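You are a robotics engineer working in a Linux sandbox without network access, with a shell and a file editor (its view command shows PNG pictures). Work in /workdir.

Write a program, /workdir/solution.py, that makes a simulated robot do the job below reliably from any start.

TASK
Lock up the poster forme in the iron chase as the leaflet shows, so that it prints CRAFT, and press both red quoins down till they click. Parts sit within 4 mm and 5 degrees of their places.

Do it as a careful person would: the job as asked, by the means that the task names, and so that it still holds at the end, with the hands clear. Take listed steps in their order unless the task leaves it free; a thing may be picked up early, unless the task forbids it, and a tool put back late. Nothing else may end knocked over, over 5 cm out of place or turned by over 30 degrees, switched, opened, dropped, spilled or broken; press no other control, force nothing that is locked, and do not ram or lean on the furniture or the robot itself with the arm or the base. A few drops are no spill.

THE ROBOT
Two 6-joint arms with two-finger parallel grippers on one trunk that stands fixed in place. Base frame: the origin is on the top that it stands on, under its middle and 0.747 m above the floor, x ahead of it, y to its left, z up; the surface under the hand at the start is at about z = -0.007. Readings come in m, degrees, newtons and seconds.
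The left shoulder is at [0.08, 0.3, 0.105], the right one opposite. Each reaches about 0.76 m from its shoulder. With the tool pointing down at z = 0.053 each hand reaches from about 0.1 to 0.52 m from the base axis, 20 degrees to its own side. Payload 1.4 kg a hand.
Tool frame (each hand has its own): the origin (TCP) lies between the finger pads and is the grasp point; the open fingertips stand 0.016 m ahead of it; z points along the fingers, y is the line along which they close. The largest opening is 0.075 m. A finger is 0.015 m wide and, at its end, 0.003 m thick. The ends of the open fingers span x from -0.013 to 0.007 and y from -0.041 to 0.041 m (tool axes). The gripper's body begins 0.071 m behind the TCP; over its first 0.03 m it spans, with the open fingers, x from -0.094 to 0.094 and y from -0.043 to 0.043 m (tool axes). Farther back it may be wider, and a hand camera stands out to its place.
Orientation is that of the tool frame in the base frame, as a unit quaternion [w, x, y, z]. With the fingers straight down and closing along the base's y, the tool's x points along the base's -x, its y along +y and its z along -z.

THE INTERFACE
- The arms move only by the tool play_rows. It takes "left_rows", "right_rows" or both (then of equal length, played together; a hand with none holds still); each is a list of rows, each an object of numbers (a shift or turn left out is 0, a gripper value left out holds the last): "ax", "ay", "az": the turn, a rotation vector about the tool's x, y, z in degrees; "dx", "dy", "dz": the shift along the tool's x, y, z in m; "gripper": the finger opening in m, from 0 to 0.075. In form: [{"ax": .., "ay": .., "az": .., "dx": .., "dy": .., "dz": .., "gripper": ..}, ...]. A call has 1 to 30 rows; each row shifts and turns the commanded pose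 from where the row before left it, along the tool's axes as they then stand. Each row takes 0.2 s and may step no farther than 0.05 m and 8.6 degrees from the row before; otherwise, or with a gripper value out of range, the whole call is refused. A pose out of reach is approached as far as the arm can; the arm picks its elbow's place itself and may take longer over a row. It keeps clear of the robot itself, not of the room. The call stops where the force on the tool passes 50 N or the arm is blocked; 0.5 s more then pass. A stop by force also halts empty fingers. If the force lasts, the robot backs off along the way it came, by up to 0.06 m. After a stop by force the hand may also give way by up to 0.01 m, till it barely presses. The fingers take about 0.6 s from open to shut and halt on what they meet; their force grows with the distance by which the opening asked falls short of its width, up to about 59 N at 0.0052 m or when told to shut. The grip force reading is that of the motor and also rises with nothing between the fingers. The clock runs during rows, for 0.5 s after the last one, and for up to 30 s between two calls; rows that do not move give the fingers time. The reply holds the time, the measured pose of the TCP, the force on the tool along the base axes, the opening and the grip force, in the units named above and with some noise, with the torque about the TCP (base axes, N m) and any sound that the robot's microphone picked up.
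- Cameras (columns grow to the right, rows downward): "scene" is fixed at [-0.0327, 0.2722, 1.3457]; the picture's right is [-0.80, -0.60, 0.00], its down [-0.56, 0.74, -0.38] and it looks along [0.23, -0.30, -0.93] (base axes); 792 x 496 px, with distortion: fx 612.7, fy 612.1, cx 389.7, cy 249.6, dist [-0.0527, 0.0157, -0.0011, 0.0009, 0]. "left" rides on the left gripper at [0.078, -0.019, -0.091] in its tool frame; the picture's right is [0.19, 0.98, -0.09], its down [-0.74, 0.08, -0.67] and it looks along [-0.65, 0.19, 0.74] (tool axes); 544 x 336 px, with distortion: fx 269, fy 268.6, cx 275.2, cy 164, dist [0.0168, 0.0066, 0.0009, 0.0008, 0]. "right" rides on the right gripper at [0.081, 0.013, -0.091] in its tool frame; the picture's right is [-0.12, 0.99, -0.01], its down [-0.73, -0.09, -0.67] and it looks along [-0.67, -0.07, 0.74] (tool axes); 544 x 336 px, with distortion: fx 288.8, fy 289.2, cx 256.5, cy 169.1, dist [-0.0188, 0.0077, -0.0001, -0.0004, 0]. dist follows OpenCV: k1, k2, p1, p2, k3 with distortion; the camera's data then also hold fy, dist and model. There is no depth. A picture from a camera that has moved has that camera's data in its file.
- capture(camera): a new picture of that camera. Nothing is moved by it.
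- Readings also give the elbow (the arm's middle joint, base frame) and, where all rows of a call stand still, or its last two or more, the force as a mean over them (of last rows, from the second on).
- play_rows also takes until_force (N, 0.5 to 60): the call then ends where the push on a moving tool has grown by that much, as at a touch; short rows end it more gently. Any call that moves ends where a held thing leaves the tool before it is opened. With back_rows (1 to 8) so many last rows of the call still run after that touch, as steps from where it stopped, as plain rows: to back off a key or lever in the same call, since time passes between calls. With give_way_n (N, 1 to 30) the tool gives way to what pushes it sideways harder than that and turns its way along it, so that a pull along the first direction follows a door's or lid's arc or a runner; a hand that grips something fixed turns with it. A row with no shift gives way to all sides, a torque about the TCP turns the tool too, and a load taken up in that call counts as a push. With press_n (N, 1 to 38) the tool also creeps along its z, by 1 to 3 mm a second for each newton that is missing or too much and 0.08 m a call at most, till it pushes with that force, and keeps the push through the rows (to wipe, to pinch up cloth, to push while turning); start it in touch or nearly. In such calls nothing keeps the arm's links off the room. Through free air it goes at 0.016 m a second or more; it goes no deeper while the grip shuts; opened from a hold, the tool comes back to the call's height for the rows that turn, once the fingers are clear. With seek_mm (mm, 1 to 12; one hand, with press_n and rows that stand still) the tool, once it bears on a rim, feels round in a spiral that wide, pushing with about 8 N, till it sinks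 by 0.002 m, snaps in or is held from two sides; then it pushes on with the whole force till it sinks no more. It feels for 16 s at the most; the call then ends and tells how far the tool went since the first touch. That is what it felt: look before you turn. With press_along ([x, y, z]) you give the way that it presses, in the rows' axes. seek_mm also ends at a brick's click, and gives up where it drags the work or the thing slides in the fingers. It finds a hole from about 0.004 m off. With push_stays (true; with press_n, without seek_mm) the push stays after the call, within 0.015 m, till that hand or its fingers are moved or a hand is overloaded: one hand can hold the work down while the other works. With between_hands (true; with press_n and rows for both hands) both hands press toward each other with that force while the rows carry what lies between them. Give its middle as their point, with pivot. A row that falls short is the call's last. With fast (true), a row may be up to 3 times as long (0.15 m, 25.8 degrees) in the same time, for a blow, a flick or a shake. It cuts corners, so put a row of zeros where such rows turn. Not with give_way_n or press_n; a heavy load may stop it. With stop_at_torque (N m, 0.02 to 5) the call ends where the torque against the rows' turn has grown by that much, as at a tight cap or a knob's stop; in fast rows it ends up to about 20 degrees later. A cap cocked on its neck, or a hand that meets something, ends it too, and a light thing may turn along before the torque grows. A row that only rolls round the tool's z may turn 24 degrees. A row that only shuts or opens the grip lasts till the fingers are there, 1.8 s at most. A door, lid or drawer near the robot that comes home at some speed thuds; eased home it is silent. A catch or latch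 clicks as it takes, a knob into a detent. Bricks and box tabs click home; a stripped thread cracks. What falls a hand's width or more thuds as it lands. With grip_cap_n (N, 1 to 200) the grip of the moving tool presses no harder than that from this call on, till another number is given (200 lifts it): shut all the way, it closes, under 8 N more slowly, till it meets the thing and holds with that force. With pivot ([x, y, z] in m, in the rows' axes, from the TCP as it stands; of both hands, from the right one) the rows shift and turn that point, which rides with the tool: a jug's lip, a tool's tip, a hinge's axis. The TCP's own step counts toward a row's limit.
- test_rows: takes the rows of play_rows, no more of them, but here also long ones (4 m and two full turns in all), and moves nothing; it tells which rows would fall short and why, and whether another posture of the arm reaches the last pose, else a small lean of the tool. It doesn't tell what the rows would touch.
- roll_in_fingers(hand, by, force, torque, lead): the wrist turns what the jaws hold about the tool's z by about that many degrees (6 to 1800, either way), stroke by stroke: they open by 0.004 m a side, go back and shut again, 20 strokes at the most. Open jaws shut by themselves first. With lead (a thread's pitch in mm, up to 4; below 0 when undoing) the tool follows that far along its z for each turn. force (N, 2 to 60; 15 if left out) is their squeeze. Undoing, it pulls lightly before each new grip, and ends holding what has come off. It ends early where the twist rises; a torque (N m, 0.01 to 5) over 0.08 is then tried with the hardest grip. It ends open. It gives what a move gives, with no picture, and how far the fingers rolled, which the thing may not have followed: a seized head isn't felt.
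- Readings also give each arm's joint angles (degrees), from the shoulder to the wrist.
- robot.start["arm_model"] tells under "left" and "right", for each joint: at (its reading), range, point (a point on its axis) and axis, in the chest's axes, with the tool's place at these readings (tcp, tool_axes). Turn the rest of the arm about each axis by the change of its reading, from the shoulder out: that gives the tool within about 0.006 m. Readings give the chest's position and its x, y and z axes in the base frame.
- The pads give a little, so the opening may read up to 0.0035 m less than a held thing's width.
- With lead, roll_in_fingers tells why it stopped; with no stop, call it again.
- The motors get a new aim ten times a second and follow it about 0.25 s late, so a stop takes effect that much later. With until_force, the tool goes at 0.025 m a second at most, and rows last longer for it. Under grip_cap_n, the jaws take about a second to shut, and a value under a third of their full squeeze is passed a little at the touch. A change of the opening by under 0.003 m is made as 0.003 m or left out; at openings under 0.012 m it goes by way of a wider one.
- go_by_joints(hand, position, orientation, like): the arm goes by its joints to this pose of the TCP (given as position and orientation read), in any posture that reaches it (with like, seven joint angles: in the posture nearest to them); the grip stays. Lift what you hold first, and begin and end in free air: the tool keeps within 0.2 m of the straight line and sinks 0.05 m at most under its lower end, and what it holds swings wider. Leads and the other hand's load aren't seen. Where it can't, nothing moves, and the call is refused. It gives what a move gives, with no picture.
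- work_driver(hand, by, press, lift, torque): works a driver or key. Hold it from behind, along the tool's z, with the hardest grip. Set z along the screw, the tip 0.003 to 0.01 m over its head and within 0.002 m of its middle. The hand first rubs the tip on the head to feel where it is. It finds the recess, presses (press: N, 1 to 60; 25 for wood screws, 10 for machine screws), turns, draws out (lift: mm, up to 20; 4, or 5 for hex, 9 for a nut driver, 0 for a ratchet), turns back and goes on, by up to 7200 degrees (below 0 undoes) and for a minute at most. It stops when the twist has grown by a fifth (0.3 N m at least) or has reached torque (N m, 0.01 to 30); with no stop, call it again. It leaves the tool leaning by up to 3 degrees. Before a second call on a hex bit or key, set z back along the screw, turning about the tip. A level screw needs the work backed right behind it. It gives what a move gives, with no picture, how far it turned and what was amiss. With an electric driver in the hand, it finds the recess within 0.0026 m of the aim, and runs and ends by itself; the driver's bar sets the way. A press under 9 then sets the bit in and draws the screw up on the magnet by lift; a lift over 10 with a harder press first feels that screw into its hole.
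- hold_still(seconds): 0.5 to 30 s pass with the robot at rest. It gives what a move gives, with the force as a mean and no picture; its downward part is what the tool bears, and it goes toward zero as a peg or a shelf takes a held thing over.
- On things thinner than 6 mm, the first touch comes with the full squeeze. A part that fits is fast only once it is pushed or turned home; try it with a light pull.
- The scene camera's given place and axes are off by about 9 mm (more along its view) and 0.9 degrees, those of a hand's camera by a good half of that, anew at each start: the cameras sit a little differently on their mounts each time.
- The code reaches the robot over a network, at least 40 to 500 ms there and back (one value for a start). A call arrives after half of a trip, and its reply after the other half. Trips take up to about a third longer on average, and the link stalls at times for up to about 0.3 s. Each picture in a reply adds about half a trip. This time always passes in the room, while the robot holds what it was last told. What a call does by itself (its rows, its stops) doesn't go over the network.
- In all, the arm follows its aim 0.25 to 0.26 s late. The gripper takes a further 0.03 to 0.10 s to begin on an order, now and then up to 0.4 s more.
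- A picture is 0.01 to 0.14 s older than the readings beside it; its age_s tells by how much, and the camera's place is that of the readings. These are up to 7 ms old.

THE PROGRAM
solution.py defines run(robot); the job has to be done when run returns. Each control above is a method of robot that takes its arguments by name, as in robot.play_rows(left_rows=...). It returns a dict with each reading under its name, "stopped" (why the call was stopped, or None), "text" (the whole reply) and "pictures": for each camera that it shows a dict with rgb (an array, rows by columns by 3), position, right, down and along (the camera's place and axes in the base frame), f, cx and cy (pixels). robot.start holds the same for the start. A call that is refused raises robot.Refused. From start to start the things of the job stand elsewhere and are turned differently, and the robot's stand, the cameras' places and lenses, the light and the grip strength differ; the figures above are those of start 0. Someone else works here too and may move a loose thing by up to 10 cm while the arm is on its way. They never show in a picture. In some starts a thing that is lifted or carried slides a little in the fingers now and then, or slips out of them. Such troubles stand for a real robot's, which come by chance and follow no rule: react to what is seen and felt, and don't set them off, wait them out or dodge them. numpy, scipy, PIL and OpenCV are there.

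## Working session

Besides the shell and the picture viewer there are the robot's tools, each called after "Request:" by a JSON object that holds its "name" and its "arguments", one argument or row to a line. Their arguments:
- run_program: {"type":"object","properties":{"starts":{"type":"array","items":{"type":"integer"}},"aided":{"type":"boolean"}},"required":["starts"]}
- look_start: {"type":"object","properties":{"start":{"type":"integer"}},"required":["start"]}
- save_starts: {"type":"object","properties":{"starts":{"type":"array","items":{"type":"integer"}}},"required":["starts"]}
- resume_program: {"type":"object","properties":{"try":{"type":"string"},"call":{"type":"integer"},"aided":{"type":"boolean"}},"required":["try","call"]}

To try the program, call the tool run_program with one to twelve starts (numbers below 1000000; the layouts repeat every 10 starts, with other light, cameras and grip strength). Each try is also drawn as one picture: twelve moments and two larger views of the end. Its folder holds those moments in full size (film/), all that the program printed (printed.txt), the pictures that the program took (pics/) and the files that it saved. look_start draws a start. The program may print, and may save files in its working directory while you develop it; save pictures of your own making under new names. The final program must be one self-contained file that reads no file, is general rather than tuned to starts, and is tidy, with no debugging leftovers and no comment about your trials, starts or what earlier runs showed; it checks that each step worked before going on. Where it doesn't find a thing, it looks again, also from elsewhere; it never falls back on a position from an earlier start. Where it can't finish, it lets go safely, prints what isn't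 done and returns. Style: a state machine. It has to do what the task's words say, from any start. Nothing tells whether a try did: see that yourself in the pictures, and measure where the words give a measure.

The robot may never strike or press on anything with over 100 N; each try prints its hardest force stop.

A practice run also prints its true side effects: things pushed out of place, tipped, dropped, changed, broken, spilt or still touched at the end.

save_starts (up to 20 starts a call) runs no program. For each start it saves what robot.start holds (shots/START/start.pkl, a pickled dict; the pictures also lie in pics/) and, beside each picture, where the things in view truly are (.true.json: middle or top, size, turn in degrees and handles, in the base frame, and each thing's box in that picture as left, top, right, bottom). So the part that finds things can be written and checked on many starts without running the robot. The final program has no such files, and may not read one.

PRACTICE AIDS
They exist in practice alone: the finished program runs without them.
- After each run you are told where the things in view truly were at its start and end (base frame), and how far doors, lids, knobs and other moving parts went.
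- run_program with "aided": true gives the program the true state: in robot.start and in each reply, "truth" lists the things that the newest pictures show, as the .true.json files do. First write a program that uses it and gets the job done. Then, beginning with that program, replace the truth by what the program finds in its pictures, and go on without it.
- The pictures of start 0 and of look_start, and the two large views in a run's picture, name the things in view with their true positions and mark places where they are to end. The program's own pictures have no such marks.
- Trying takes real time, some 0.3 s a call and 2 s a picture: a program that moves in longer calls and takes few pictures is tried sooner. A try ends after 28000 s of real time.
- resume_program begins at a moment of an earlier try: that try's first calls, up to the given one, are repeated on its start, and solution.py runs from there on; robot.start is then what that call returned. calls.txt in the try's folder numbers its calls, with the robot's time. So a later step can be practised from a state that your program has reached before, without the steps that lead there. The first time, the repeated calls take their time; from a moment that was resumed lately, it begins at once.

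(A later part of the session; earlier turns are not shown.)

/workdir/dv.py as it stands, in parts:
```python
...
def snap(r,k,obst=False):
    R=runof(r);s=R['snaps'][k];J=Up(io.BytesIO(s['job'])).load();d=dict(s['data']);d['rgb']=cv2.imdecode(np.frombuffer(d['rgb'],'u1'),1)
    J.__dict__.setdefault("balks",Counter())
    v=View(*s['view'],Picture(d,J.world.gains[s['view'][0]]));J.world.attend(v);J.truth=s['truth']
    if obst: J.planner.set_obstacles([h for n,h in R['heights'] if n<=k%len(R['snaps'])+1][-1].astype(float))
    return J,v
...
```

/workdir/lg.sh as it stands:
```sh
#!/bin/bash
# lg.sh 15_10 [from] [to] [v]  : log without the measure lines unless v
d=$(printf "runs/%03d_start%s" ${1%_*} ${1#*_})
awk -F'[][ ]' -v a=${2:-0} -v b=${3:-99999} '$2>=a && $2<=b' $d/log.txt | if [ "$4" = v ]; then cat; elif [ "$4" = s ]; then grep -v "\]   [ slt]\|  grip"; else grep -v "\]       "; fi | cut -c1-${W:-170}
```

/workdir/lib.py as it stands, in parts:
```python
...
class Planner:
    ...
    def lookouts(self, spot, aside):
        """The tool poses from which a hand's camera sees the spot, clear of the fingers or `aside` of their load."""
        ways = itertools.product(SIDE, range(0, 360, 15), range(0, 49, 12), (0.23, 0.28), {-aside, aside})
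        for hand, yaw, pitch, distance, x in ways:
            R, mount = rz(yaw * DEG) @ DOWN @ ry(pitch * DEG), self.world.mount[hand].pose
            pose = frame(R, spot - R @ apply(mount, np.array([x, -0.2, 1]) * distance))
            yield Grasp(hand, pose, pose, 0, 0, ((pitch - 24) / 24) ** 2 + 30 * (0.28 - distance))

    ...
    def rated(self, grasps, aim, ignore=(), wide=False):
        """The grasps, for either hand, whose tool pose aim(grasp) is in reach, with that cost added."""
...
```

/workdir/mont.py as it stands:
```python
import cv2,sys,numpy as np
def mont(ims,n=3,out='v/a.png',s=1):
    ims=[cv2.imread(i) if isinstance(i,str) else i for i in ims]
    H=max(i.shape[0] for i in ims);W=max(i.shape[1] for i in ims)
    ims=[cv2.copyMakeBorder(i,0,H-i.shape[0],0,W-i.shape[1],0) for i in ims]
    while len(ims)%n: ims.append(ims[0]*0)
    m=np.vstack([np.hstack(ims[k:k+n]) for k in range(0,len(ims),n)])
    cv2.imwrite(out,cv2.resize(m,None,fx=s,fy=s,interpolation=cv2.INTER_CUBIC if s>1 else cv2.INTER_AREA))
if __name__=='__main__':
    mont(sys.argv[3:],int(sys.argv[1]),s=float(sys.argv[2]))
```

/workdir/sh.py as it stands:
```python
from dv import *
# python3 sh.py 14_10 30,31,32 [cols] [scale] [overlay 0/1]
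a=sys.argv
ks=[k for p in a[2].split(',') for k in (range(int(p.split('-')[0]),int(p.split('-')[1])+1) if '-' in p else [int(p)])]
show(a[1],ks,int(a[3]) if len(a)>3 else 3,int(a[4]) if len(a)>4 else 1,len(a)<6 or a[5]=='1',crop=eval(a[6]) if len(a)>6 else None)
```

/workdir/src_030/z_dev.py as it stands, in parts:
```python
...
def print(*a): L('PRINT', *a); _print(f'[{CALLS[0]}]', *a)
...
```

Request:
{"name": "run_program", "arguments": {
  "starts": [219,229,239,249,210,211,213,214,215,217]
}}

```text
start 219: the program ran to its end; ended at 1006 s after 538 calls; force stops 0; side effects: none; picture: runs/033_start219/film.png
truly, at the start (base frame, m): iron chase middle [0.23, 0.178, 0.003], turned -78.0 degrees; wooden t letter middle [0.284, 0.481, 0.007], turned 37.0 degrees; wooden f letter middle [0.39, 0.325, 0.007], turned -104.0 degrees; wooden a letter middle [0.445, 0.267, 0.007], turned -28.0 degrees; wooden r letter middle [0.369, 0.153, 0.007], turned 97.0 degrees; wooden arrow block middle [0.349, -0.03, 0.007], turned -41.0 degrees; long furniture strip middle [0.127, -0.036, 0.003], turned -159.0 degrees; long furniture strip middle [0.337, -0.133, 0.003], turned -71.0 degrees; short furniture strip middle [0.201, -0.159, 0.003], turned 43.0 degrees; long wedge quoin middle [0.292, 0.363, 0.006], turned -139.0 degrees; short wedge quoin middle [0.377, 0.518, 0.006], turned -143.0 degrees; wooden k letter middle [0.441, 0.408, 0.007], turned -88.0 degrees; wooden e letter middle [0.355, 0.457, 0.007], turned -109.0 degrees; oil can middle [0.602, 0.469, 0.089], turned 42.0 degrees; poster forme leaflet middle [0.607, 0.033, 0.128], turned -93.0 degrees; developer tank middle [0.088, 0.614, 0.061], turned 125.0 degrees
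truly, at the end (base frame, m): iron chase middle [0.231, 0.178, 0.003], turned -78.0 degrees; wooden t letter middle [0.236, 0.26, 0.01], turned -78.0 degrees; wooden f letter middle [0.241, 0.235, 0.01], turned -78.0 degrees; wooden a letter middle [0.247, 0.205, 0.01], turned -78.0 degrees; wooden r letter middle [0.254, 0.172, 0.01], turned -78.0 degrees; wooden c letter middle [0.26, 0.142, 0.01], turned -78.0 degrees; wooden arrow block middle [0.213, 0.193, 0.01], turned -78.0 degrees; long furniture strip middle [0.279, 0.207, 0.007], turned 102.0 degrees; long furniture strip middle [0.194, 0.189, 0.007], turned -78.0 degrees; short furniture strip middle [0.254, 0.117, 0.007], turned 12.0 degrees; long wedge quoin middle [0.176, 0.185, 0.01], turned 102.0 degrees; short wedge quoin middle [0.257, 0.099, 0.01], turned 102.0 degrees; wooden e letter middle [0.355, 0.457, 0.007], turned -109.0 degrees; wooden k letter middle [0.441, 0.408, 0.007], turned -88.0 degrees; developer tank middle [0.088, 0.614, 0.061], turned 125.0 degrees
[452] PICK: the left arm stopped: stopped in row 8 (left hand): the held thing left the tool; the commanded pose is now the measured one
[452] RECOVER: the long quoin is not where it was
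[536] The forme is locked up.
calls 538 looks 126 t 1006 cpu 116 scale 0.920 clicked 2

start 229: the program ran to its end; ended at 688 s after 306 calls; force stops 0; side effects: none; picture: runs/033_start229/film.png
truly, at the start (base frame, m): iron chase middle [0.23, 0.178, 0.003], turned -78.0 degrees; wooden t letter middle [0.284, 0.481, 0.007], turned 37.0 degrees; wooden f letter middle [0.39, 0.325, 0.007], turned -104.0 degrees; wooden a letter middle [0.445, 0.267, 0.007], turned -28.0 degrees; wooden r letter middle [0.369, 0.153, 0.007], turned 97.0 degrees; wooden arrow block middle [0.349, -0.03, 0.007], turned -41.0 degrees; long furniture strip middle [0.127, -0.036, 0.003], turned -159.0 degrees; long furniture strip middle [0.337, -0.133, 0.003], turned -71.0 degrees; short furniture strip middle [0.201, -0.159, 0.003], turned 43.0 degrees; long wedge quoin middle [0.292, 0.363, 0.006], turned -139.0 degrees; short wedge quoin middle [0.377, 0.518, 0.006], turned -143.0 degrees; wooden k letter middle [0.441, 0.408, 0.007], turned -88.0 degrees; wooden e letter middle [0.355, 0.457, 0.007], turned -109.0 degrees; oil can middle [0.602, 0.469, 0.089], turned 42.0 degrees; poster forme leaflet middle [0.607, 0.033, 0.128], turned -93.0 degrees; developer tank middle [0.088, 0.614, 0.061], turned 125.0 degrees
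truly, at the end (base frame, m): iron chase middle [0.23, 0.178, 0.003], turned -78.0 degrees; wooden t letter middle [0.235, 0.26, 0.01], turned -78.0 degrees; wooden f letter middle [0.241, 0.234, 0.01], turned -78.0 degrees; wooden a letter middle [0.247, 0.205, 0.01], turned -78.0 degrees; wooden r letter middle [0.254, 0.171, 0.01], turned -78.0 degrees; wooden c letter middle [0.229, 0.36, 0.007], turned -46.0 degrees; wooden arrow block middle [0.349, -0.03, 0.007], turned -41.0 degrees; long furniture strip middle [0.279, 0.207, 0.007], turned 102.0 degrees; short furniture strip middle [0.201, -0.159, 0.003], turned 43.0 degrees; long wedge quoin middle [0.292, 0.363, 0.006], turned -139.0 degrees; short wedge quoin middle [0.377, 0.518, 0.006], turned -143.0 degrees; wooden e letter middle [0.355, 0.457, 0.007], turned -109.0 degrees; wooden k letter middle [0.441, 0.408, 0.007], turned -88.0 degrees; developer tank middle [0.088, 0.614, 0.061], turned 125.0 degrees
[276] SET: the left arm stopped: stopped in row 8 (left hand): the held thing left the tool; the commanded pose is now the measured one
[276] RECOVER: the C is not where it was
[304] SEARCH: neither hand reaches there
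[304] SEARCH: neither hand reaches there
[304] SEARCH: neither hand reaches there
[304] SEARCH: neither hand reaches there
[304] SEARCH: neither hand reaches there
[304] SEARCH: neither hand reaches there
[304] SEARCH: neither hand reaches there
[304] SEARCH: neither hand reaches there
[304] SEARCH: neither hand reaches there
[304] SEARCH: neither hand reaches there
[304] Not done: the head strip is not checked, the letter T is not checked, the letter F is not checked, the letter A is not checked, the letter R is not checked, the letter C is not set, the arrow is not set, the foot strip is not set, the side strip is not set, the side quoin is not set, the foot quoin is not set, the side quoin has not clicked, the foot quoin has not clicked
calls 306 looks 79 t 688 cpu 92 scale 0.922 clicked 0

start 239: the program ran to its end; ended at 825 s after 528 calls; force stops 0; side effects: none; picture: runs/033_start239/film.png
truly, at the start (base frame, m): iron chase middle [0.23, 0.178, 0.003], turned -78.0 degrees; wooden t letter middle [0.284, 0.481, 0.007], turned 37.0 degrees; wooden f letter middle [0.39, 0.325, 0.007], turned -104.0 degrees; wooden a letter middle [0.445, 0.267, 0.007], turned -28.0 degrees; wooden r letter middle [0.369, 0.153, 0.007], turned 97.0 degrees; wooden arrow block middle [0.349, -0.03, 0.007], turned -41.0 degrees; long furniture strip middle [0.127, -0.036, 0.003], turned -159.0 degrees; long furniture strip middle [0.337, -0.133, 0.003], turned -71.0 degrees; short furniture strip middle [0.201, -0.159, 0.003], turned 43.0 degrees; long wedge quoin middle [0.292, 0.363, 0.006], turned -139.0 degrees; short wedge quoin middle [0.377, 0.518, 0.006], turned -143.0 degrees; wooden k letter middle [0.441, 0.408, 0.007], turned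 -88.0 degrees; wooden e letter middle [0.355, 0.457, 0.007], turned -109.0 degrees; oil can middle [0.602, 0.469, 0.089], turned 42.0 degrees; poster forme leaflet middle [0.607, 0.033, 0.128], turned -93.0 degrees; developer tank middle [0.088, 0.614, 0.061], turned 125.0 degrees
truly, at the end (base frame, m): iron chase middle [0.23, 0.178, 0.003], turned -78.0 degrees; wooden t letter middle [0.235, 0.26, 0.01], turned -78.0 degrees; wooden f letter middle [0.241, 0.234, 0.01], turned -78.0 degrees; wooden a letter middle [0.247, 0.205, 0.01], turned -78.0 degrees; wooden r letter middle [0.254, 0.172, 0.01], turned -78.0 degrees; wooden c letter middle [0.26, 0.142, 0.01], turned -78.0 degrees; wooden arrow block middle [0.213, 0.193, 0.01], turned -78.0 degrees; long furniture strip middle [0.279, 0.207, 0.007], turned 102.0 degrees; long furniture strip middle [0.194, 0.189, 0.007], turned -78.0 degrees; short furniture strip middle [0.251, 0.116, 0.007], turned 12.0 degrees; long wedge quoin middle [0.176, 0.185, 0.01], turned 102.0 degrees; short wedge quoin middle [0.257, 0.099, 0.01], turned 102.0 degrees; wooden e letter middle [0.355, 0.457, 0.007], turned -109.0 degrees; wooden k letter middle [0.441, 0.408, 0.007], turned -88.0 degrees; developer tank middle [0.088, 0.614, 0.061], turned 125.0 degrees
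[526] The forme is locked up.
calls 528 looks 122 t 825 cpu 90 scale 0.920 clicked 2

start 249: the program ran to its end; ended at 899 s after 541 calls; force stops 0; side effects: none; picture: runs/033_start249/film.png
truly, at the start (base frame, m): iron chase middle [0.23, 0.178, 0.003], turned -78.0 degrees; wooden t letter middle [0.284, 0.481, 0.007], turned 37.0 degrees; wooden f letter middle [0.39, 0.325, 0.007], turned -104.0 degrees; wooden a letter middle [0.445, 0.267, 0.007], turned -28.0 degrees; wooden r letter middle [0.369, 0.153, 0.007], turned 97.0 degrees; wooden arrow block middle [0.349, -0.03, 0.007], turned -41.0 degrees; long furniture strip middle [0.127, -0.036, 0.003], turned -159.0 degrees; long furniture strip middle [0.337, -0.133, 0.003], turned -71.0 degrees; short furniture strip middle [0.201, -0.159, 0.003], turned 43.0 degrees; long wedge quoin middle [0.292, 0.363, 0.006], turned -139.0 degrees; short wedge quoin middle [0.377, 0.518, 0.006], turned -143.0 degrees; wooden k letter middle [0.441, 0.408, 0.007], turned -88.0 degrees; wooden e letter middle [0.355, 0.457, 0.007], turned -109.0 degrees; oil can middle [0.602, 0.469, 0.089], turned 42.0 degrees; poster forme leaflet middle [0.607, 0.033, 0.128], turned -93.0 degrees; developer tank middle [0.088, 0.614, 0.061], turned 125.0 degrees
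truly, at the end (base frame, m): iron chase middle [0.23, 0.178, 0.003], turned -78.0 degrees; wooden t letter middle [0.235, 0.26, 0.01], turned -78.0 degrees; wooden f letter middle [0.241, 0.234, 0.01], turned -78.0 degrees; wooden a letter middle [0.247, 0.205, 0.01], turned -78.0 degrees; wooden r letter middle [0.254, 0.172, 0.01], turned -78.0 degrees; wooden c letter middle [0.26, 0.142, 0.01], turned -78.0 degrees; wooden arrow block middle [0.213, 0.193, 0.01], turned -78.0 degrees; long furniture strip middle [0.279, 0.207, 0.007], turned 102.0 degrees; long furniture strip middle [0.194, 0.189, 0.007], turned -78.0 degrees; short furniture strip middle [0.253, 0.117, 0.007], turned 12.0 degrees; long wedge quoin middle [0.176, 0.185, 0.01], turned 102.0 degrees; short wedge quoin middle [0.257, 0.099, 0.01], turned 102.0 degrees; wooden e letter middle [0.355, 0.457, 0.007], turned -109.0 degrees; wooden k letter middle [0.441, 0.408, 0.007], turned -88.0 degrees; developer tank middle [0.088, 0.614, 0.061], turned 125.0 degrees
[539] The forme is locked up.
calls 541 looks 126 t 899 cpu 105 scale 0.921 clicked 2

start 210: the program ran to its end; ended at 978 s after 571 calls; force stops 0; side effects: none; picture: runs/033_start210/film.png
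truly, at the start (base frame, m): iron chase middle [0.3, -0.091, 0.001], turned -86.0 degrees; wooden t letter middle [0.451, 0.082, 0.005], turned 70.0 degrees; wooden f letter middle [0.058, 0.151, 0.005], turned 25.0 degrees; wooden a letter middle [0.255, 0.108, 0.005], turned -56.0 degrees; wooden r letter middle [0.424, -0.132, 0.005], turned -162.0 degrees; wooden c letter middle [0.31, 0.162, 0.005], turned 84.0 degrees; wooden arrow block middle [0.269, -0.256, 0.005], turned -7.0 degrees; long furniture strip middle [0.289, -0.348, 0.001], turned 4.0 degrees; short furniture strip middle [0.426, -0.423, 0.001], turned -120.0 degrees; long wedge quoin middle [0.153, -0.009, 0.004], turned 70.0 degrees; short wedge quoin middle [0.153, 0.115, 0.004], turned -31.0 degrees; wooden k letter middle [0.387, 0.303, 0.005], turned -68.0 degrees; wooden e letter middle [0.36, 0.231, 0.006], turned -111.0 degrees; cardboard core middle [0.327, -0.574, 0.126], turned 11.0 degrees; tub middle [0.644, -0.452, 0.057], turned -110.0 degrees; poster forme leaflet middle [0.622, -0.086, 0.126], turned -92.0 degrees
truly, at the end (base frame, m): iron chase middle [0.3, -0.091, 0.001], turned -86.0 degrees; wooden t letter middle [0.316, -0.008, 0.008], turned -86.0 degrees; wooden f letter middle [0.318, -0.035, 0.008], turned -86.0 degrees; wooden a letter middle [0.321, -0.066, 0.008], turned -86.0 degrees; wooden r letter middle [0.323, -0.101, 0.008], turned -86.0 degrees; wooden c letter middle [0.326, -0.133, 0.008], turned -86.0 degrees; wooden arrow block middle [0.284, -0.074, 0.008], turned -86.0 degrees; long furniture strip middle [0.264, -0.075, 0.005], turned 94.0 degrees; long furniture strip middle [0.354, -0.069, 0.005], turned 94.0 degrees; short furniture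 strip middle [0.315, -0.158, 0.005], turned -176.0 degrees; long wedge quoin middle [0.245, -0.077, 0.008], turned 95.0 degrees; short wedge quoin middle [0.316, -0.177, 0.008], turned -85.0 degrees; cardboard core middle [0.327, -0.574, 0.126], turned 11.0 degrees; wooden e letter middle [0.36, 0.231, 0.006], turned -111.0 degrees; chemical bottle middle [0.457, -0.616, 0.1], turned -164.0 degrees
[568] The forme is locked up.
calls 571 looks 122 t 978 cpu 100 scale 0.958 clicked 2

start 211: the program ran to its end; ended at 884 s after 518 calls; force stops 0; side effects: none; picture: runs/033_start211/film.png
truly, at the start (base frame, m): iron chase middle [0.287, -0.169, -0.002], turned -89.0 degrees; wooden t letter middle [0.243, 0.064, 0.001], turned 113.0 degrees; wooden f letter middle [0.094, -0.105, 0.001], turned -145.0 degrees; wooden a letter middle [0.126, 0.041, 0.001], turned 82.0 degrees; wooden r letter middle [0.116, 0.17, 0.001], turned 23.0 degrees; wooden c letter middle [0.379, 0.021, 0.001], turned 177.0 degrees; wooden arrow block middle [0.327, -0.317, 0.001], turned 179.0 degrees; long furniture strip middle [0.127, -0.58, -0.002], turned 19.0 degrees; long furniture strip middle [0.285, -0.407, -0.002], turned 7.0 degrees; short furniture strip middle [0.318, -0.476, -0.002], turned 0.0 degrees; long wedge quoin middle [0.169, -0.364, 0.001], turned 82.0 degrees; short wedge quoin middle [0.046, 0.089, 0.001], turned 31.0 degrees; wooden k letter middle [0.413, 0.161, 0.001], turned -120.0 degrees; wooden e letter middle [0.32, 0.128, 0.002], turned -102.0 degrees; poster forme leaflet middle [0.576, -0.119, 0.123], turned -86.0 degrees; developer tank middle [0.352, -0.71, 0.055], turned -4.0 degrees
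truly, at the end (base frame, m): iron chase middle [0.288, -0.169, -0.002], turned -89.0 degrees; wooden t letter middle [0.309, -0.085, 0.005], turned -89.0 degrees; wooden f letter middle [0.31, -0.113, 0.005], turned -89.0 degrees; wooden a letter middle [0.31, -0.145, 0.005], turned -89.0 degrees; wooden r letter middle [0.311, -0.18, 0.005], turned -89.0 degrees; wooden c letter middle [0.312, -0.212, 0.005], turned -89.0 degrees; wooden arrow block middle [0.273, -0.151, 0.005], turned -89.0 degrees; long furniture strip middle [0.343, -0.149, 0.002], turned -89.0 degrees; long furniture strip middle [0.253, -0.151, 0.002], turned 91.0 degrees; short furniture strip middle [0.3, -0.237, 0.002], turned 1.0 degrees; long wedge quoin middle [0.234, -0.152, 0.005], turned -88.0 degrees; short wedge quoin middle [0.301, -0.255, 0.005], turned -89.0 degrees; wooden e letter middle [0.32, 0.128, 0.002], turned -102.0 degrees; wooden k letter middle [0.413, 0.161, 0.001], turned -120.0 degrees; developer tank middle [0.352, -0.71, 0.055], turned -4.0 degrees; cardboard core middle [0.018, -0.739, 0.135], turned 144.0 degrees
[516] The forme is locked up.
calls 518 looks 119 t 884 cpu 88 scale 0.963 clicked 2

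start 213: the program ran to its end; ended at 814 s after 533 calls; force stops 0; side effects: none; picture: runs/033_start213/film.png
truly, at the start (base frame, m): iron chase middle [0.292, 0.066, -0.001], turned -81.0 degrees; wooden t letter middle [0.156, 0.286, 0.003], turned 36.0 degrees; wooden f letter middle [0.312, 0.245, 0.003], turned -47.0 degrees; wooden a letter middle [0.189, 0.454, 0.003], turned 9.0 degrees; wooden r letter middle [0.323, 0.315, 0.003], turned -85.0 degrees; wooden c letter middle [0.078, 0.158, 0.003], turned -165.0 degrees; wooden arrow block middle [0.376, -0.067, 0.003], turned 5.0 degrees; long furniture strip middle [0.389, -0.148, -0.001], turned 8.0 degrees; long furniture strip middle [0.198, -0.177, -0.001], turned -13.0 degrees; short furniture strip middle [0.466, -0.281, -0.001], turned 35.0 degrees; long wedge quoin middle [0.457, 0.163, 0.002], turned -103.0 degrees; short wedge quoin middle [0.219, 0.299, 0.002], turned 0.0 degrees; cardboard core middle [0.528, -0.419, 0.137], turned -123.0 degrees; wooden k letter middle [0.44, 0.431, 0.003], turned -108.0 degrees; wooden e letter middle [0.285, 0.411, 0.018], turned -122.0 degrees; poster forme leaflet middle [0.618, 0.136, 0.124], turned -96.0 degrees
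truly, at the end (base frame, m): iron chase middle [0.293, 0.067, -0.001], turned -81.0 degrees; wooden t letter middle [0.302, 0.151, 0.006], turned -81.0 degrees; wooden f letter middle [0.306, 0.124, 0.006], turned -81.0 degrees; wooden a letter middle [0.311, 0.093, 0.006], turned -81.0 degrees; wooden r letter middle [0.316, 0.059, 0.006], turned -81.0 degrees; wooden c letter middle [0.321, 0.028, 0.006], turned -81.0 degrees; wooden arrow block middle [0.276, 0.083, 0.006], turned -81.0 degrees; long furniture strip middle [0.256, 0.079, 0.003], turned 99.0 degrees; long furniture strip middle [0.344, 0.094, 0.003], turned -81.0 degrees; short furniture strip middle [0.312, 0.002, 0.003], turned 9.0 degrees; long wedge quoin middle [0.237, 0.076, 0.006], turned -81.0 degrees; short wedge quoin middle [0.316, -0.016, 0.006], turned -81.0 degrees; wooden e letter middle [0.285, 0.411, 0.018], turned -122.0 degrees; tub middle [0.271, 0.601, 0.056], turned -173.0 degrees; wooden k letter middle [0.44, 0.431, 0.003], turned -108.0 degrees; cardboard core middle [0.528, -0.419, 0.137], turned -123.0 degrees
[83] PICK: the long strip is not where it was
[531] The forme is locked up.
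calls 533 looks 120 t 814 cpu 110 scale 0.949 clicked 2

start 214: the program ran to its end; ended at 972 s after 552 calls; force stops 0; side effects: none; picture: runs/033_start214/film.png
truly, at the start (base frame, m): iron chase middle [0.32, 0.145, 0.001], turned -78.0 degrees; wooden t letter middle [0.163, 0.259, 0.005], turned -166.0 degrees; wooden f letter middle [0.122, 0.532, 0.005], turned 31.0 degrees; wooden a letter middle [0.282, 0.405, 0.005], turned -112.0 degrees; wooden r letter middle [0.455, 0.304, 0.005], turned 161.0 degrees; wooden c letter middle [0.303, 0.337, 0.005], turned 32.0 degrees; wooden arrow block middle [0.486, -0.089, 0.005], turned -77.0 degrees; long furniture strip middle [0.234, -0.022, 0.001], turned 167.0 degrees; long furniture strip middle [0.301, -0.093, 0.001], turned 164.0 degrees; short furniture strip middle [0.149, -0.175, 0.001], turned 117.0 degrees; long wedge quoin middle [0.475, 0.171, 0.004], turned 114.0 degrees; short wedge quoin middle [0.36, 0.602, 0.004], turned -120.0 degrees; wooden k letter middle [0.477, 0.442, 0.012], turned 121.0 degrees; wooden e letter middle [0.315, 0.5, 0.006], turned -59.0 degrees; oil can middle [0.662, -0.313, 0.087], turned -139.0 degrees; poster forme leaflet middle [0.634, 0.136, 0.126], turned -94.0 degrees
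truly, at the end (base frame, m): iron chase middle [0.323, 0.149, 0.001], turned -79.0 degrees; wooden t letter middle [0.33, 0.232, 0.009], turned -79.0 degrees; wooden f letter middle [0.335, 0.206, 0.009], turned -79.0 degrees; wooden a letter middle [0.341, 0.176, 0.009], turned -79.0 degrees; wooden r letter middle [0.347, 0.142, 0.009], turned -79.0 degrees; wooden c letter middle [0.353, 0.111, 0.009], turned -79.0 degrees; wooden arrow block middle [0.306, 0.164, 0.009], turned -79.0 degrees; long furniture strip middle [0.373, 0.177, 0.005], turned 101.0 degrees; long furniture strip middle [0.287, 0.16, 0.005], turned 101.0 degrees; short furniture strip middle [0.345, 0.085, 0.005], turned 11.0 degrees; long wedge quoin middle [0.268, 0.157, 0.008], turned 101.0 degrees; short wedge quoin middle [0.349, 0.068, 0.008], turned 101.0 degrees; wooden e letter middle [0.315, 0.5, 0.006], turned -59.0 degrees; cardboard core middle [0.006, 0.647, 0.139], turned -43.0 degrees; wooden k letter middle [0.477, 0.442, 0.012], turned 121.0 degrees
[270] PICK: the left arm stopped: stopped in row 8 (left hand): the held thing left the tool; the commanded pose is now the measured one
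[270] RECOVER: the C is not where it was
[549] The forme is locked up.
calls 552 looks 123 t 972 cpu 96 scale 0.941 clicked 2

start 215: the program ran to its end; ended at 940 s after 568 calls; force stops 0; side effects: none; picture: runs/033_start215/film.png
truly, at the start (base frame, m): iron chase middle [0.292, -0.171, 0.001], turned -93.0 degrees; wooden t letter middle [0.52, -0.033, 0.005], turned -86.0 degrees; wooden f letter middle [0.369, 0.055, 0.005], turned 30.0 degrees; wooden a letter middle [0.199, 0.158, 0.005], turned 86.0 degrees; wooden r letter middle [0.296, 0.237, 0.005], turned -166.0 degrees; wooden c letter middle [0.189, 0.046, 0.005], turned -31.0 degrees; wooden arrow block middle [0.345, -0.363, 0.005], turned 8.0 degrees; long furniture strip middle [0.141, -0.179, 0.001], turned 82.0 degrees; long furniture strip middle [0.326, -0.501, 0.001], turned -121.0 degrees; short furniture strip middle [0.105, -0.52, 0.001], turned -75.0 degrees; long wedge quoin middle [0.419, -0.193, 0.004], turned -94.0 degrees; short wedge quoin middle [0.434, -0.037, 0.004], turned -174.0 degrees; poster forme leaflet middle [0.567, -0.31, 0.126], turned -95.0 degrees; wooden e letter middle [0.334, 0.117, 0.006], turned -58.0 degrees; wooden k letter middle [0.468, 0.099, 0.005], turned -144.0 degrees; developer tank middle [0.677, 0.073, 0.058], turned 129.0 degrees
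truly, at the end (base frame, m): iron chase middle [0.292, -0.171, 0.001], turned -93.0 degrees; wooden t letter middle [0.322, -0.084, 0.009], turned -93.0 degrees; wooden f letter middle [0.32, -0.113, 0.009], turned -93.0 degrees; wooden a letter middle [0.318, -0.148, 0.009], turned -93.0 degrees; wooden r letter middle [0.316, -0.185, 0.009], turned -94.0 degrees; wooden c letter middle [0.314, -0.22, 0.009], turned -94.0 degrees; wooden arrow block middle [0.278, -0.15, 0.009], turned -94.0 degrees; long furniture strip middle [0.256, -0.149, 0.006], turned 86.0 degrees; long furniture strip middle [0.354, -0.155, 0.006], turned 87.0 degrees; short furniture strip middle [0.299, -0.245, 0.006], turned -3.0 degrees; long wedge quoin middle [0.235, -0.148, 0.009], turned -93.0 degrees; short wedge quoin middle [0.298, -0.265, 0.009], turned 87.0 degrees; poster forme leaflet middle [0.567, -0.31, 0.126], turned -95.0 degrees
[566] The forme is locked up.
calls 568 looks 123 t 940 cpu 101 scale 1.040 clicked 2

start 217: the program ran to its end; ended at 872 s after 508 calls; force stops 0; side effects: none; picture: runs/033_start217/film.png
truly, at the start (base frame, m): iron chase middle [0.326, 0.219, 0.003], turned -97.0 degrees; wooden f letter middle [0.336, 0.432, 0.007], turned -177.0 degrees; wooden a letter middle [0.162, 0.241, 0.007], turned 20.0 degrees; wooden r letter middle [0.192, 0.371, 0.007], turned -161.0 degrees; wooden c letter middle [0.377, 0.619, 0.007], turned -109.0 degrees; wooden arrow block middle [0.305, 0.074, 0.007], turned -8.0 degrees; long furniture strip middle [0.264, -0.008, 0.003], turned 17.0 degrees; long furniture strip middle [0.463, 0.333, 0.003], turned -68.0 degrees; short furniture strip middle [0.366,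 -0.184, 0.003], turned 146.0 degrees; long wedge quoin middle [0.38, -0.066, 0.006], turned -62.0 degrees; short wedge quoin middle [0.19, 0.135, 0.006], turned 59.0 degrees; tub middle [0.566, -0.279, 0.06], turned -160.0 degrees; wooden k letter middle [0.463, 0.491, 0.015], turned 115.0 degrees; poster forme leaflet middle [0.612, 0.166, 0.128], turned -96.0 degrees; wooden e letter middle [0.308, 0.515, 0.006], turned -50.0 degrees; developer tank middle [0.566, 0.573, 0.061], turned 59.0 degrees
truly, at the end (base frame, m): iron chase middle [0.33, 0.225, 0.003], turned -97.0 degrees; wooden t letter middle [0.363, 0.303, 0.011], turned -97.0 degrees; wooden f letter middle [0.36, 0.276, 0.011], turned -97.0 degrees; wooden a letter middle [0.356, 0.245, 0.011], turned -97.0 degrees; wooden r letter middle [0.351, 0.21, 0.011], turned -97.0 degrees; wooden c letter middle [0.347, 0.179, 0.011], turned -97.0 degrees; wooden arrow block middle [0.319, 0.245, 0.011], turned -97.0 degrees; long furniture strip middle [0.388, 0.236, 0.007], turned -97.0 degrees; long furniture strip middle [0.299, 0.248, 0.007], turned -97.0 degrees; short furniture strip middle [0.331, 0.157, 0.007], turned 173.0 degrees; long wedge quoin middle [0.28, 0.25, 0.01], turned 83.0 degrees; short wedge quoin middle [0.329, 0.139, 0.01], turned -98.0 degrees; wooden e letter middle [0.308, 0.515, 0.006], turned -50.0 degrees; wooden k letter middle [0.463, 0.491, 0.015], turned 115.0 degrees; cardboard core middle [0.31, 0.74, 0.141], turned -172.0 degrees; tub middle [0.566, -0.279, 0.06], turned -160.0 degrees
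[505] The forme is locked up.
calls 508 looks 118 t 872 cpu 93 scale 0.954 clicked 2
```

```bash
cd /workdir && export OMP_NUM_THREADS=1 && ./lg.sh 33_229 268 305 v | head -70; for s in 219 239 249 210 211 213 214 215 217; do grep END runs/033_start$s/log.txt | python3 -c "
import sys,re
l=sys.stdin.read(); print($s,' '.join(f'{float(a):.1f},{float(b):.1f}' for a,b in re.findall(r'\((\S+) (\S+) \S+\)<',l)))"; done
```

```text
[268 594s]   look #72 left (121.6 418.9 69.0) <-36.3 -11.6 132.7 67.7 100.2 -36.8>
[268 594s]       C  sup 0.97 n 220 mis 0.04 res 0.27 d (0.2 0.8 0.1) <0.0 -0.0 0.1>
[268 594s]       chase  sup 0.98 n 244 mis 0.00 res 0.19 d (-0.9 -0.2 -0.3) <0.1 0.1 -0.0>
[268 594s]       long quoin  sup 1.00 n 47 mis 0.00 res 0.26 d (-0.1 -0.4 -0.1) <-0.1 0.0 -0.1>
[268 594s]       long strip in NONE sight 0.33
[268 594s]       F in sup 0.97 n 92 mis 0.04 res 0.21 d (-0.2 0.2 0.2) <-0.0 -0.0 0.0>
[268 594s]       T in sup 0.97 n 170 mis 0.04 res 0.20 d (0.0 -0.3 -0.0) <0.0 -0.0 0.2>
[269 598s]   slide n=1 miss 1.5/3.0 (-1.4 0.4 -0.2) z (43.4) F [-0.3, -0.2, 0.7]
[270 598s]   look #73 left (121.2 418.1 43.1) <-36.7 -9.6 137.3 60.8 99.8 -37.0>
[270 598s]       C  sup 0.99 n 252 mis 0.05 res 0.26 d (-0.2 -0.0 0.0) <-0.0 0.0 0.1>
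[270 598s]       T in sup 1.00 n 99 mis 0.05 res 0.19 d (0.0 -0.4 -0.1) <-0.1 -0.0 -0.0>
[271 602s]   slide n=1 miss 1.4/1.5 (-1.1 0.6 0.4) z (23.4) F [0.2, 0.9, 0.5]
[272 604s]   grip (0.0 46.1)
[273 606s]   slide n=1 miss 0.6/inf (-0.2 -0.4 -0.3) z (68.5) F [0.4, 0.3, -1.0]
[273 606s] SET letter C cpu 78
[275 609s]   ! play_rows stopped in row 8 (left hand): the held thing left the tool; the commanded pose is now the measured one {'stopped in row 8 (left hand)': 'the held
[276 610s] PRINT SET: the left arm stopped: stopped in row 8 (left hand): the held thing left the tool; the commanded pose is now the measured one
[276 610s] RECOVER letter C cpu 78
[276 610s] PRINT RECOVER: the C is not where it was
[276 610s] RECOVER letter C cpu 78
[276 610s] SEARCH letter C cpu 78
[280 621s]   travel left (242.3 347.7 124.4) err (-2.0 -0.8 0.4)
[281 621s]   look #74 left (240.3 347.0 124.7) <-36.0 -30.5 129.5 71.9 78.4 114.1>
[281 621s]       chase  sup 0.97 n 355 mis 0.00 res 0.29 d (-0.4 -0.8 -1.2) <0.1 0.2 -0.2>
[281 621s]       long quoin  sup 1.00 n 170 mis 0.00 res 0.31 d (-0.5 -0.4 -0.3) <-0.0 0.1 -0.1>
[281 621s]       long strip in sup 1.00 n 162 mis 0.00 res 0.23 d (0.2 0.2 -0.1) <-0.0 -0.0 -0.2>
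[281 621s]       F in sup 0.98 n 115 mis 0.04 res 0.23 d (-0.1 0.1 -0.1) <-0.0 -0.0 0.0>
[281 621s]       R in sup 0.99 n 188 mis 0.05 res 0.21 d (0.1 0.1 -0.0) <-0.0 -0.0 -0.1>
[281 621s]       T in sup 0.99 n 112 mis 0.03 res 0.24 d (0.0 -0.1 -0.0) <0.0 0.0 0.1>
[281 621s]       short quoin  sup 1.00 n 63 mis 0.00 res 0.30 d (0.0 -0.2 0.7) <-0.1 -0.0 -0.0>
[281 621s]       A in sup 0.98 n 181 mis 0.05 res 0.23 d (0.0 0.1 -0.1) <0.0 -0.0 -0.1>
[281 621s] SEARCH letter C cpu 78
[284 628s]   travel left (215.3 356.5 122.7) err (0.4 1.4 1.6)
[285 628s]   look #75 left (215.7 357.9 123.9) <-58.0 -42.8 138.9 72.0 66.3 108.1>
[285 628s]       chase  sup 0.98 n 407 mis 0.01 res 0.29 d (2.4 3.0 -0.8) <0.2 0.3 -0.4>
[285 628s]       long quoin  sup 1.00 n 115 mis 0.00 res 0.32 d (1.1 -4.5 -0.2) <0.0 0.0 -0.2>
[285 628s]       long strip in sup 0.97 n 156 mis 0.00 res 0.27 d (-0.1 0.1 -0.1) <-0.1 -0.0 -0.1>
[285 628s]       F in sup 0.99 n 98 mis 0.04 res 0.21 d (-0.3 -0.1 -0.1) <-0.1 -0.1 0.1>
[285 628s]       R in sup 0.96 n 160 mis 0.05 res 0.22 d (0.0 0.0 -0.1) <-0.0 0.0 -0.1>
[285 628s]       T in sup 0.97 n 109 mis 0.03 res 0.21 d (0.0 -0.2 -0.0) <0.0 0.0 0.1>
[285 628s]       A in sup 0.97 n 156 mis 0.05 res 0.23 d (0.0 0.0 -0.1) <-0.0 -0.0 0.0>
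[285 628s] FALL C score 0.32 topples 3 (228.0 372.2 2.0) yaw -22 tilt 2 TRUE 
[287 628s] PICK letter C cpu 90
[287 628s]   grasp left w 46.5 cost 3.9 tilt 24 at (231.9 370.5 -0.1) relay (197.5 382.5)
[290 653s]   travel left (224.9 373.3 73.8) err (0.0 0.1 0.8)
[291 653s]   look #76 left (224.5 373.6 73.8) <-29.2 -28.6 137.1 52.2 70.7 -49.7>
[291 653s]       C  sup 0.93 n 262 mis 0.04 res 0.19 d (-2.6 -0.8 0.1) <-0.0 0.0 0.7>
[291 653s]       chase  sup 0.96 n 364 mis 0.01 res 0.31 d (0.2 -1.5 0.4) <-0.2 -0.3 -0.1>
[291 653s]       long quoin  sup 0.96 n 132 mis 0.00 res 0.28 d (-0.3 0.9 -0.1) <0.0 0.1 0.2>
[291 653s]       long strip in sup 0.88 n 71 mis 0.01 res 0.37 d (0.3 -0.4 0.0) <-0.0 -0.0 0.0>
[291 653s]       F in sup 0.91 n 165 mis 0.05 res 0.31 d (-0.4 -0.9 0.4) <0.1 0.0 0.0>
[291 653s]       R in sup 0.99 n 145 mis 0.06 res 0.26 d (-0.1 -0.2 0.2) <-0.0 -0.0 -0.0>
[291 653s]       T in sup 0.94 n 187 mis 0.05 res 0.26 d (-0.1 -0.2 -0.0) <0.1 0.0 0.1>
[291 653s]       short quoin  NONE sight 1.00
[291 653s]       A in sup 1.00 n 154 mis 0.06 res 0.32 d (-0.0 -0.1 0.1) <0.0 0.0 0.1>
[291 653s]       arrow  sup 1.00 n 86 mis 0.05 res 0.27 d (0.3 0.5 0.1) <0.0 -0.1 0.0>
[292 656s]   slide n=1 miss 0.7/3.0 (-0.2 0.0 -0.6) z (48.9) F [-0.6, -0.2, 0.2]
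[293 656s]   look #77 left (223.8 374.9 48.4) <-30.3 -27.4 142.3 46.5 70.3 -50.3>
[293 656s]       C  sup 0.93 n 269 mis 0.05 res 0.20 d (-0.7 -0.1 0.3) <0.1 -0.0 -0.1>
[293 656s]       chase  sup 0.99 n 308 mis 0.00 res 0.29 d (-0.0 -0.2 -0.2) <-0.0 0.0 -0.0>
[293 656s]       long quoin  sup 0.99 n 87 mis 0.00 res 0.23 d (-0.1 0.1 -0.1) <-0.0 0.0 0.0>
[293 656s]       long strip in sup 0.88 n 72 mis 0.01 res 0.31 d (0.1 0.0 0.0) <0.0 -0.0 0.0>
[293 656s]       F in sup 0.96 n 161 mis 0.05 res 0.27 d (-0.1 -0.3 0.0) <0.0 0.0 -0.0>
[293 656s]       R in sup 1.00 n 85 mis 0.06 res 0.25 d (0.0 -0.1 0.1) <-0.0 -0.0 -0.0>
[293 656s]       T in sup 0.99 n 165 mis 0.05 res 0.24 d (-0.0 -0.1 -0.0) <0.0 -0.0 0.0>
[293 656s]       short quoin  sup 0.96 n 118 mis 0.01 res 0.27 d (-1.0 -0.9 1.3) <-0.2 -0.0 -0.2>
[293 656s]       A in sup 1.00 n 136 mis 0.07 res 0.23 d (-0.0 -0.0 -0.0) <0.0 0.0 0.0>
[293 656s]       arrow  sup 1.00 n 52 mis 0.05 res 0.29 d (0.3 0.2 0.2) <0.0 -0.0 0.0>
[294 660s]   slide n=1 miss 1.2/1.5 (-0.7 0.7 -0.7) z (28.8) F [0.7, -0.7, 0.0]
[295 662s]   grip (0.0 46.3)
219 0.1,0.1 0.2,0.1 0.2,0.2 0.1,-0.0 0.4,-0.3 0.5,-0.5 0.2,-0.3 1.2,-0.5 0.5,-0.3 0.6,-0.3 0.3,-0.3
239 -0.2,0.1 0.1,0.3 0.2,0.3 -0.1,0.0 0.3,-0.2 0.2,-0.5 -0.1,-0.3 0.2,-0.5 0.5,-2.5 -0.0,-0.2 0.4,-0.1
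249 -0.5,0.1 0.2,0.1 0.0,-0.0 -0.1,0.1 0.2,-0.1 -0.0,-0.3 -0.5,-0.1 -0.3,0.0 0.3,-0.5 -0.6,-0.1 0.1,-0.4
210 0.1,0.2 0.1,0.4 0.2,0.5 -0.1,0.2 0.3,0.2 -0.0,-0.0 -0.3,0.1 -0.3,-0.1 0.3,-0.2 -0.1,-0.3 0.3,-0.1
211 -0.1,0.1 0.2,0.2 0.1,0.5 -0.0,0.0 0.3,0.2 -0.0,-0.1 -0.2,0.0 0.1,-0.1 1.1,-0.0 0.1,-0.4 0.4,-0.0
213 -0.1,0.1 0.0,0.2 0.1,0.3 -0.1,0.0 0.4,-0.1 0.1,-0.5 0.2,-0.4 0.6,-0.6 0.7,-1.4 0.2,-0.3 0.2,-0.1
214 -0.1,0.2 0.0,0.3 0.0,0.4 -0.3,0.2 0.2,0.2 -0.1,0.1 0.1,0.1 1.0,0.2 0.8,-0.7 0.4,-0.5 0.1,-0.1
215 0.1,0.4 0.3,0.7 0.3,0.7 0.1,0.3 0.5,0.2 0.2,-0.2 -0.3,0.0 -0.0,-0.1 0.4,-0.2 0.1,-0.3 0.2,-0.1
217 0.1,0.3 0.5,0.2 0.6,0.2 0.2,0.1 0.8,0.1 0.4,-0.0 0.0,0.1 -0.3,-0.1 0.3,-1.4 -0.6,-0.1 0.4,0.4
```

```bash
cd /workdir && export OMP_NUM_THREADS=1 && ./lg.sh 33_229 295 304 | head -14; python3 sh.py 33_229 74,75,76,78 2 1; cat > t34.py <<'E'
from dv import *
J,v=snap('33_229',78,True); W=J.world; P=J.planner
for spot in ([.1975,.3825,0],[.17,.3,0],[.13,.42,0],[.06,.15,0],[.25,.3,0],[.3,0,0],[.5,.1,0],[.45,.5,0],[.35,.62,0]):
    r=P.rated(P.lookouts(np.array(spot),0),lambda o:o.hold)
    print(spot,len(r),[(o.hand[0],round(o.cost)) for o in r[:12]])
E
python3 t34.py
```

```text
[295 662s]   grip (0.0 46.3)
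[296 665s]   slide n=1 miss 0.9/inf (-0.6 -0.5 -0.5) z (73.0) F [0.4, 0.1, -0.6]
[296 665s] RIGHT letter C cpu 91
[298 669s]   travel left (208.5 371.5 77.9) err (0.7 -0.5 -1.0)
[299 669s]   look #78 left (208.3 371.2 77.5) <2.9 -1.2 125.5 70.3 105.6 -39.6>
[300 673s]   slide n=1 miss 1.0/2.0 (-0.0 -0.9 -0.4) z (41.5) F [0.0, 0.0, 0.3]
[302 677s]   grip (50.5 50.2)
[303 680s]   slide n=1 miss 0.7/inf (0.3 0.6 0.0) z (33.0) F [-1.0, -0.3, 0.0]
[304 682s]   slide n=1 miss 0.7/inf (-0.2 -0.3 -0.6) z (78.0) F [-0.5, -0.1, -0.3]
[304 682s] SEARCH letter C cpu 92
[304 682s] PRINT SEARCH: neither hand reaches there
[304 682s] RECOVER letter C cpu 92
[304 682s] SEARCH letter C cpu 92
[304 682s] PRINT SEARCH: neither hand reaches there
[0.1975, 0.3825, 0] 0 []
[0.17, 0.3, 0] 1 [('r', 3)]
[0.13, 0.42, 0] 0 []
[0.06, 0.15, 0] 16 [('r', 1), ('r', 1), ('r', 1), ('r', 1), ('r', 2), ('r', 2), ('r', 3), ('r', 3), ('r', 8), ('r', 15), ('r', 16), ('r', 22)]
[0.25, 0.3, 0] 5 [('l', 3), ('l', 3), ('l', 3), ('l', 16), ('l', 24)]
[0.3, 0, 0] 47 [('l', 0), ('r', 0), ('r', 0), ('l', 0), ('r', 1), ('l', 1), ('l', 1), ('l', 1), ('l', 1), ('r', 1), ('r', 1), ('r', 1)]
[0.5, 0.1, 0] 10 [('l', 0), ('l', 1), ('l', 1), ('l', 2), ('r', 2), ('l', 3), ('r', 3), ('l', 4), ('l', 8), ('l', 12)]
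[0.45, 0.5, 0] 15 [('l', 1), ('l', 1), ('l', 1), ('l', 1), ('l', 1), ('l', 2), ('l', 2), ('l', 2), ('l', 2), ('l', 2), ('l', 2), ('l', 3)]
[0.35, 0.62, 0] 18 [('l', 0), ('l', 1), ('l', 1), ('l', 1), ('l', 2), ('l', 2), ('l', 2), ('l', 2), ('l', 2), ('l', 2), ('l', 3), ('l', 3)]
```

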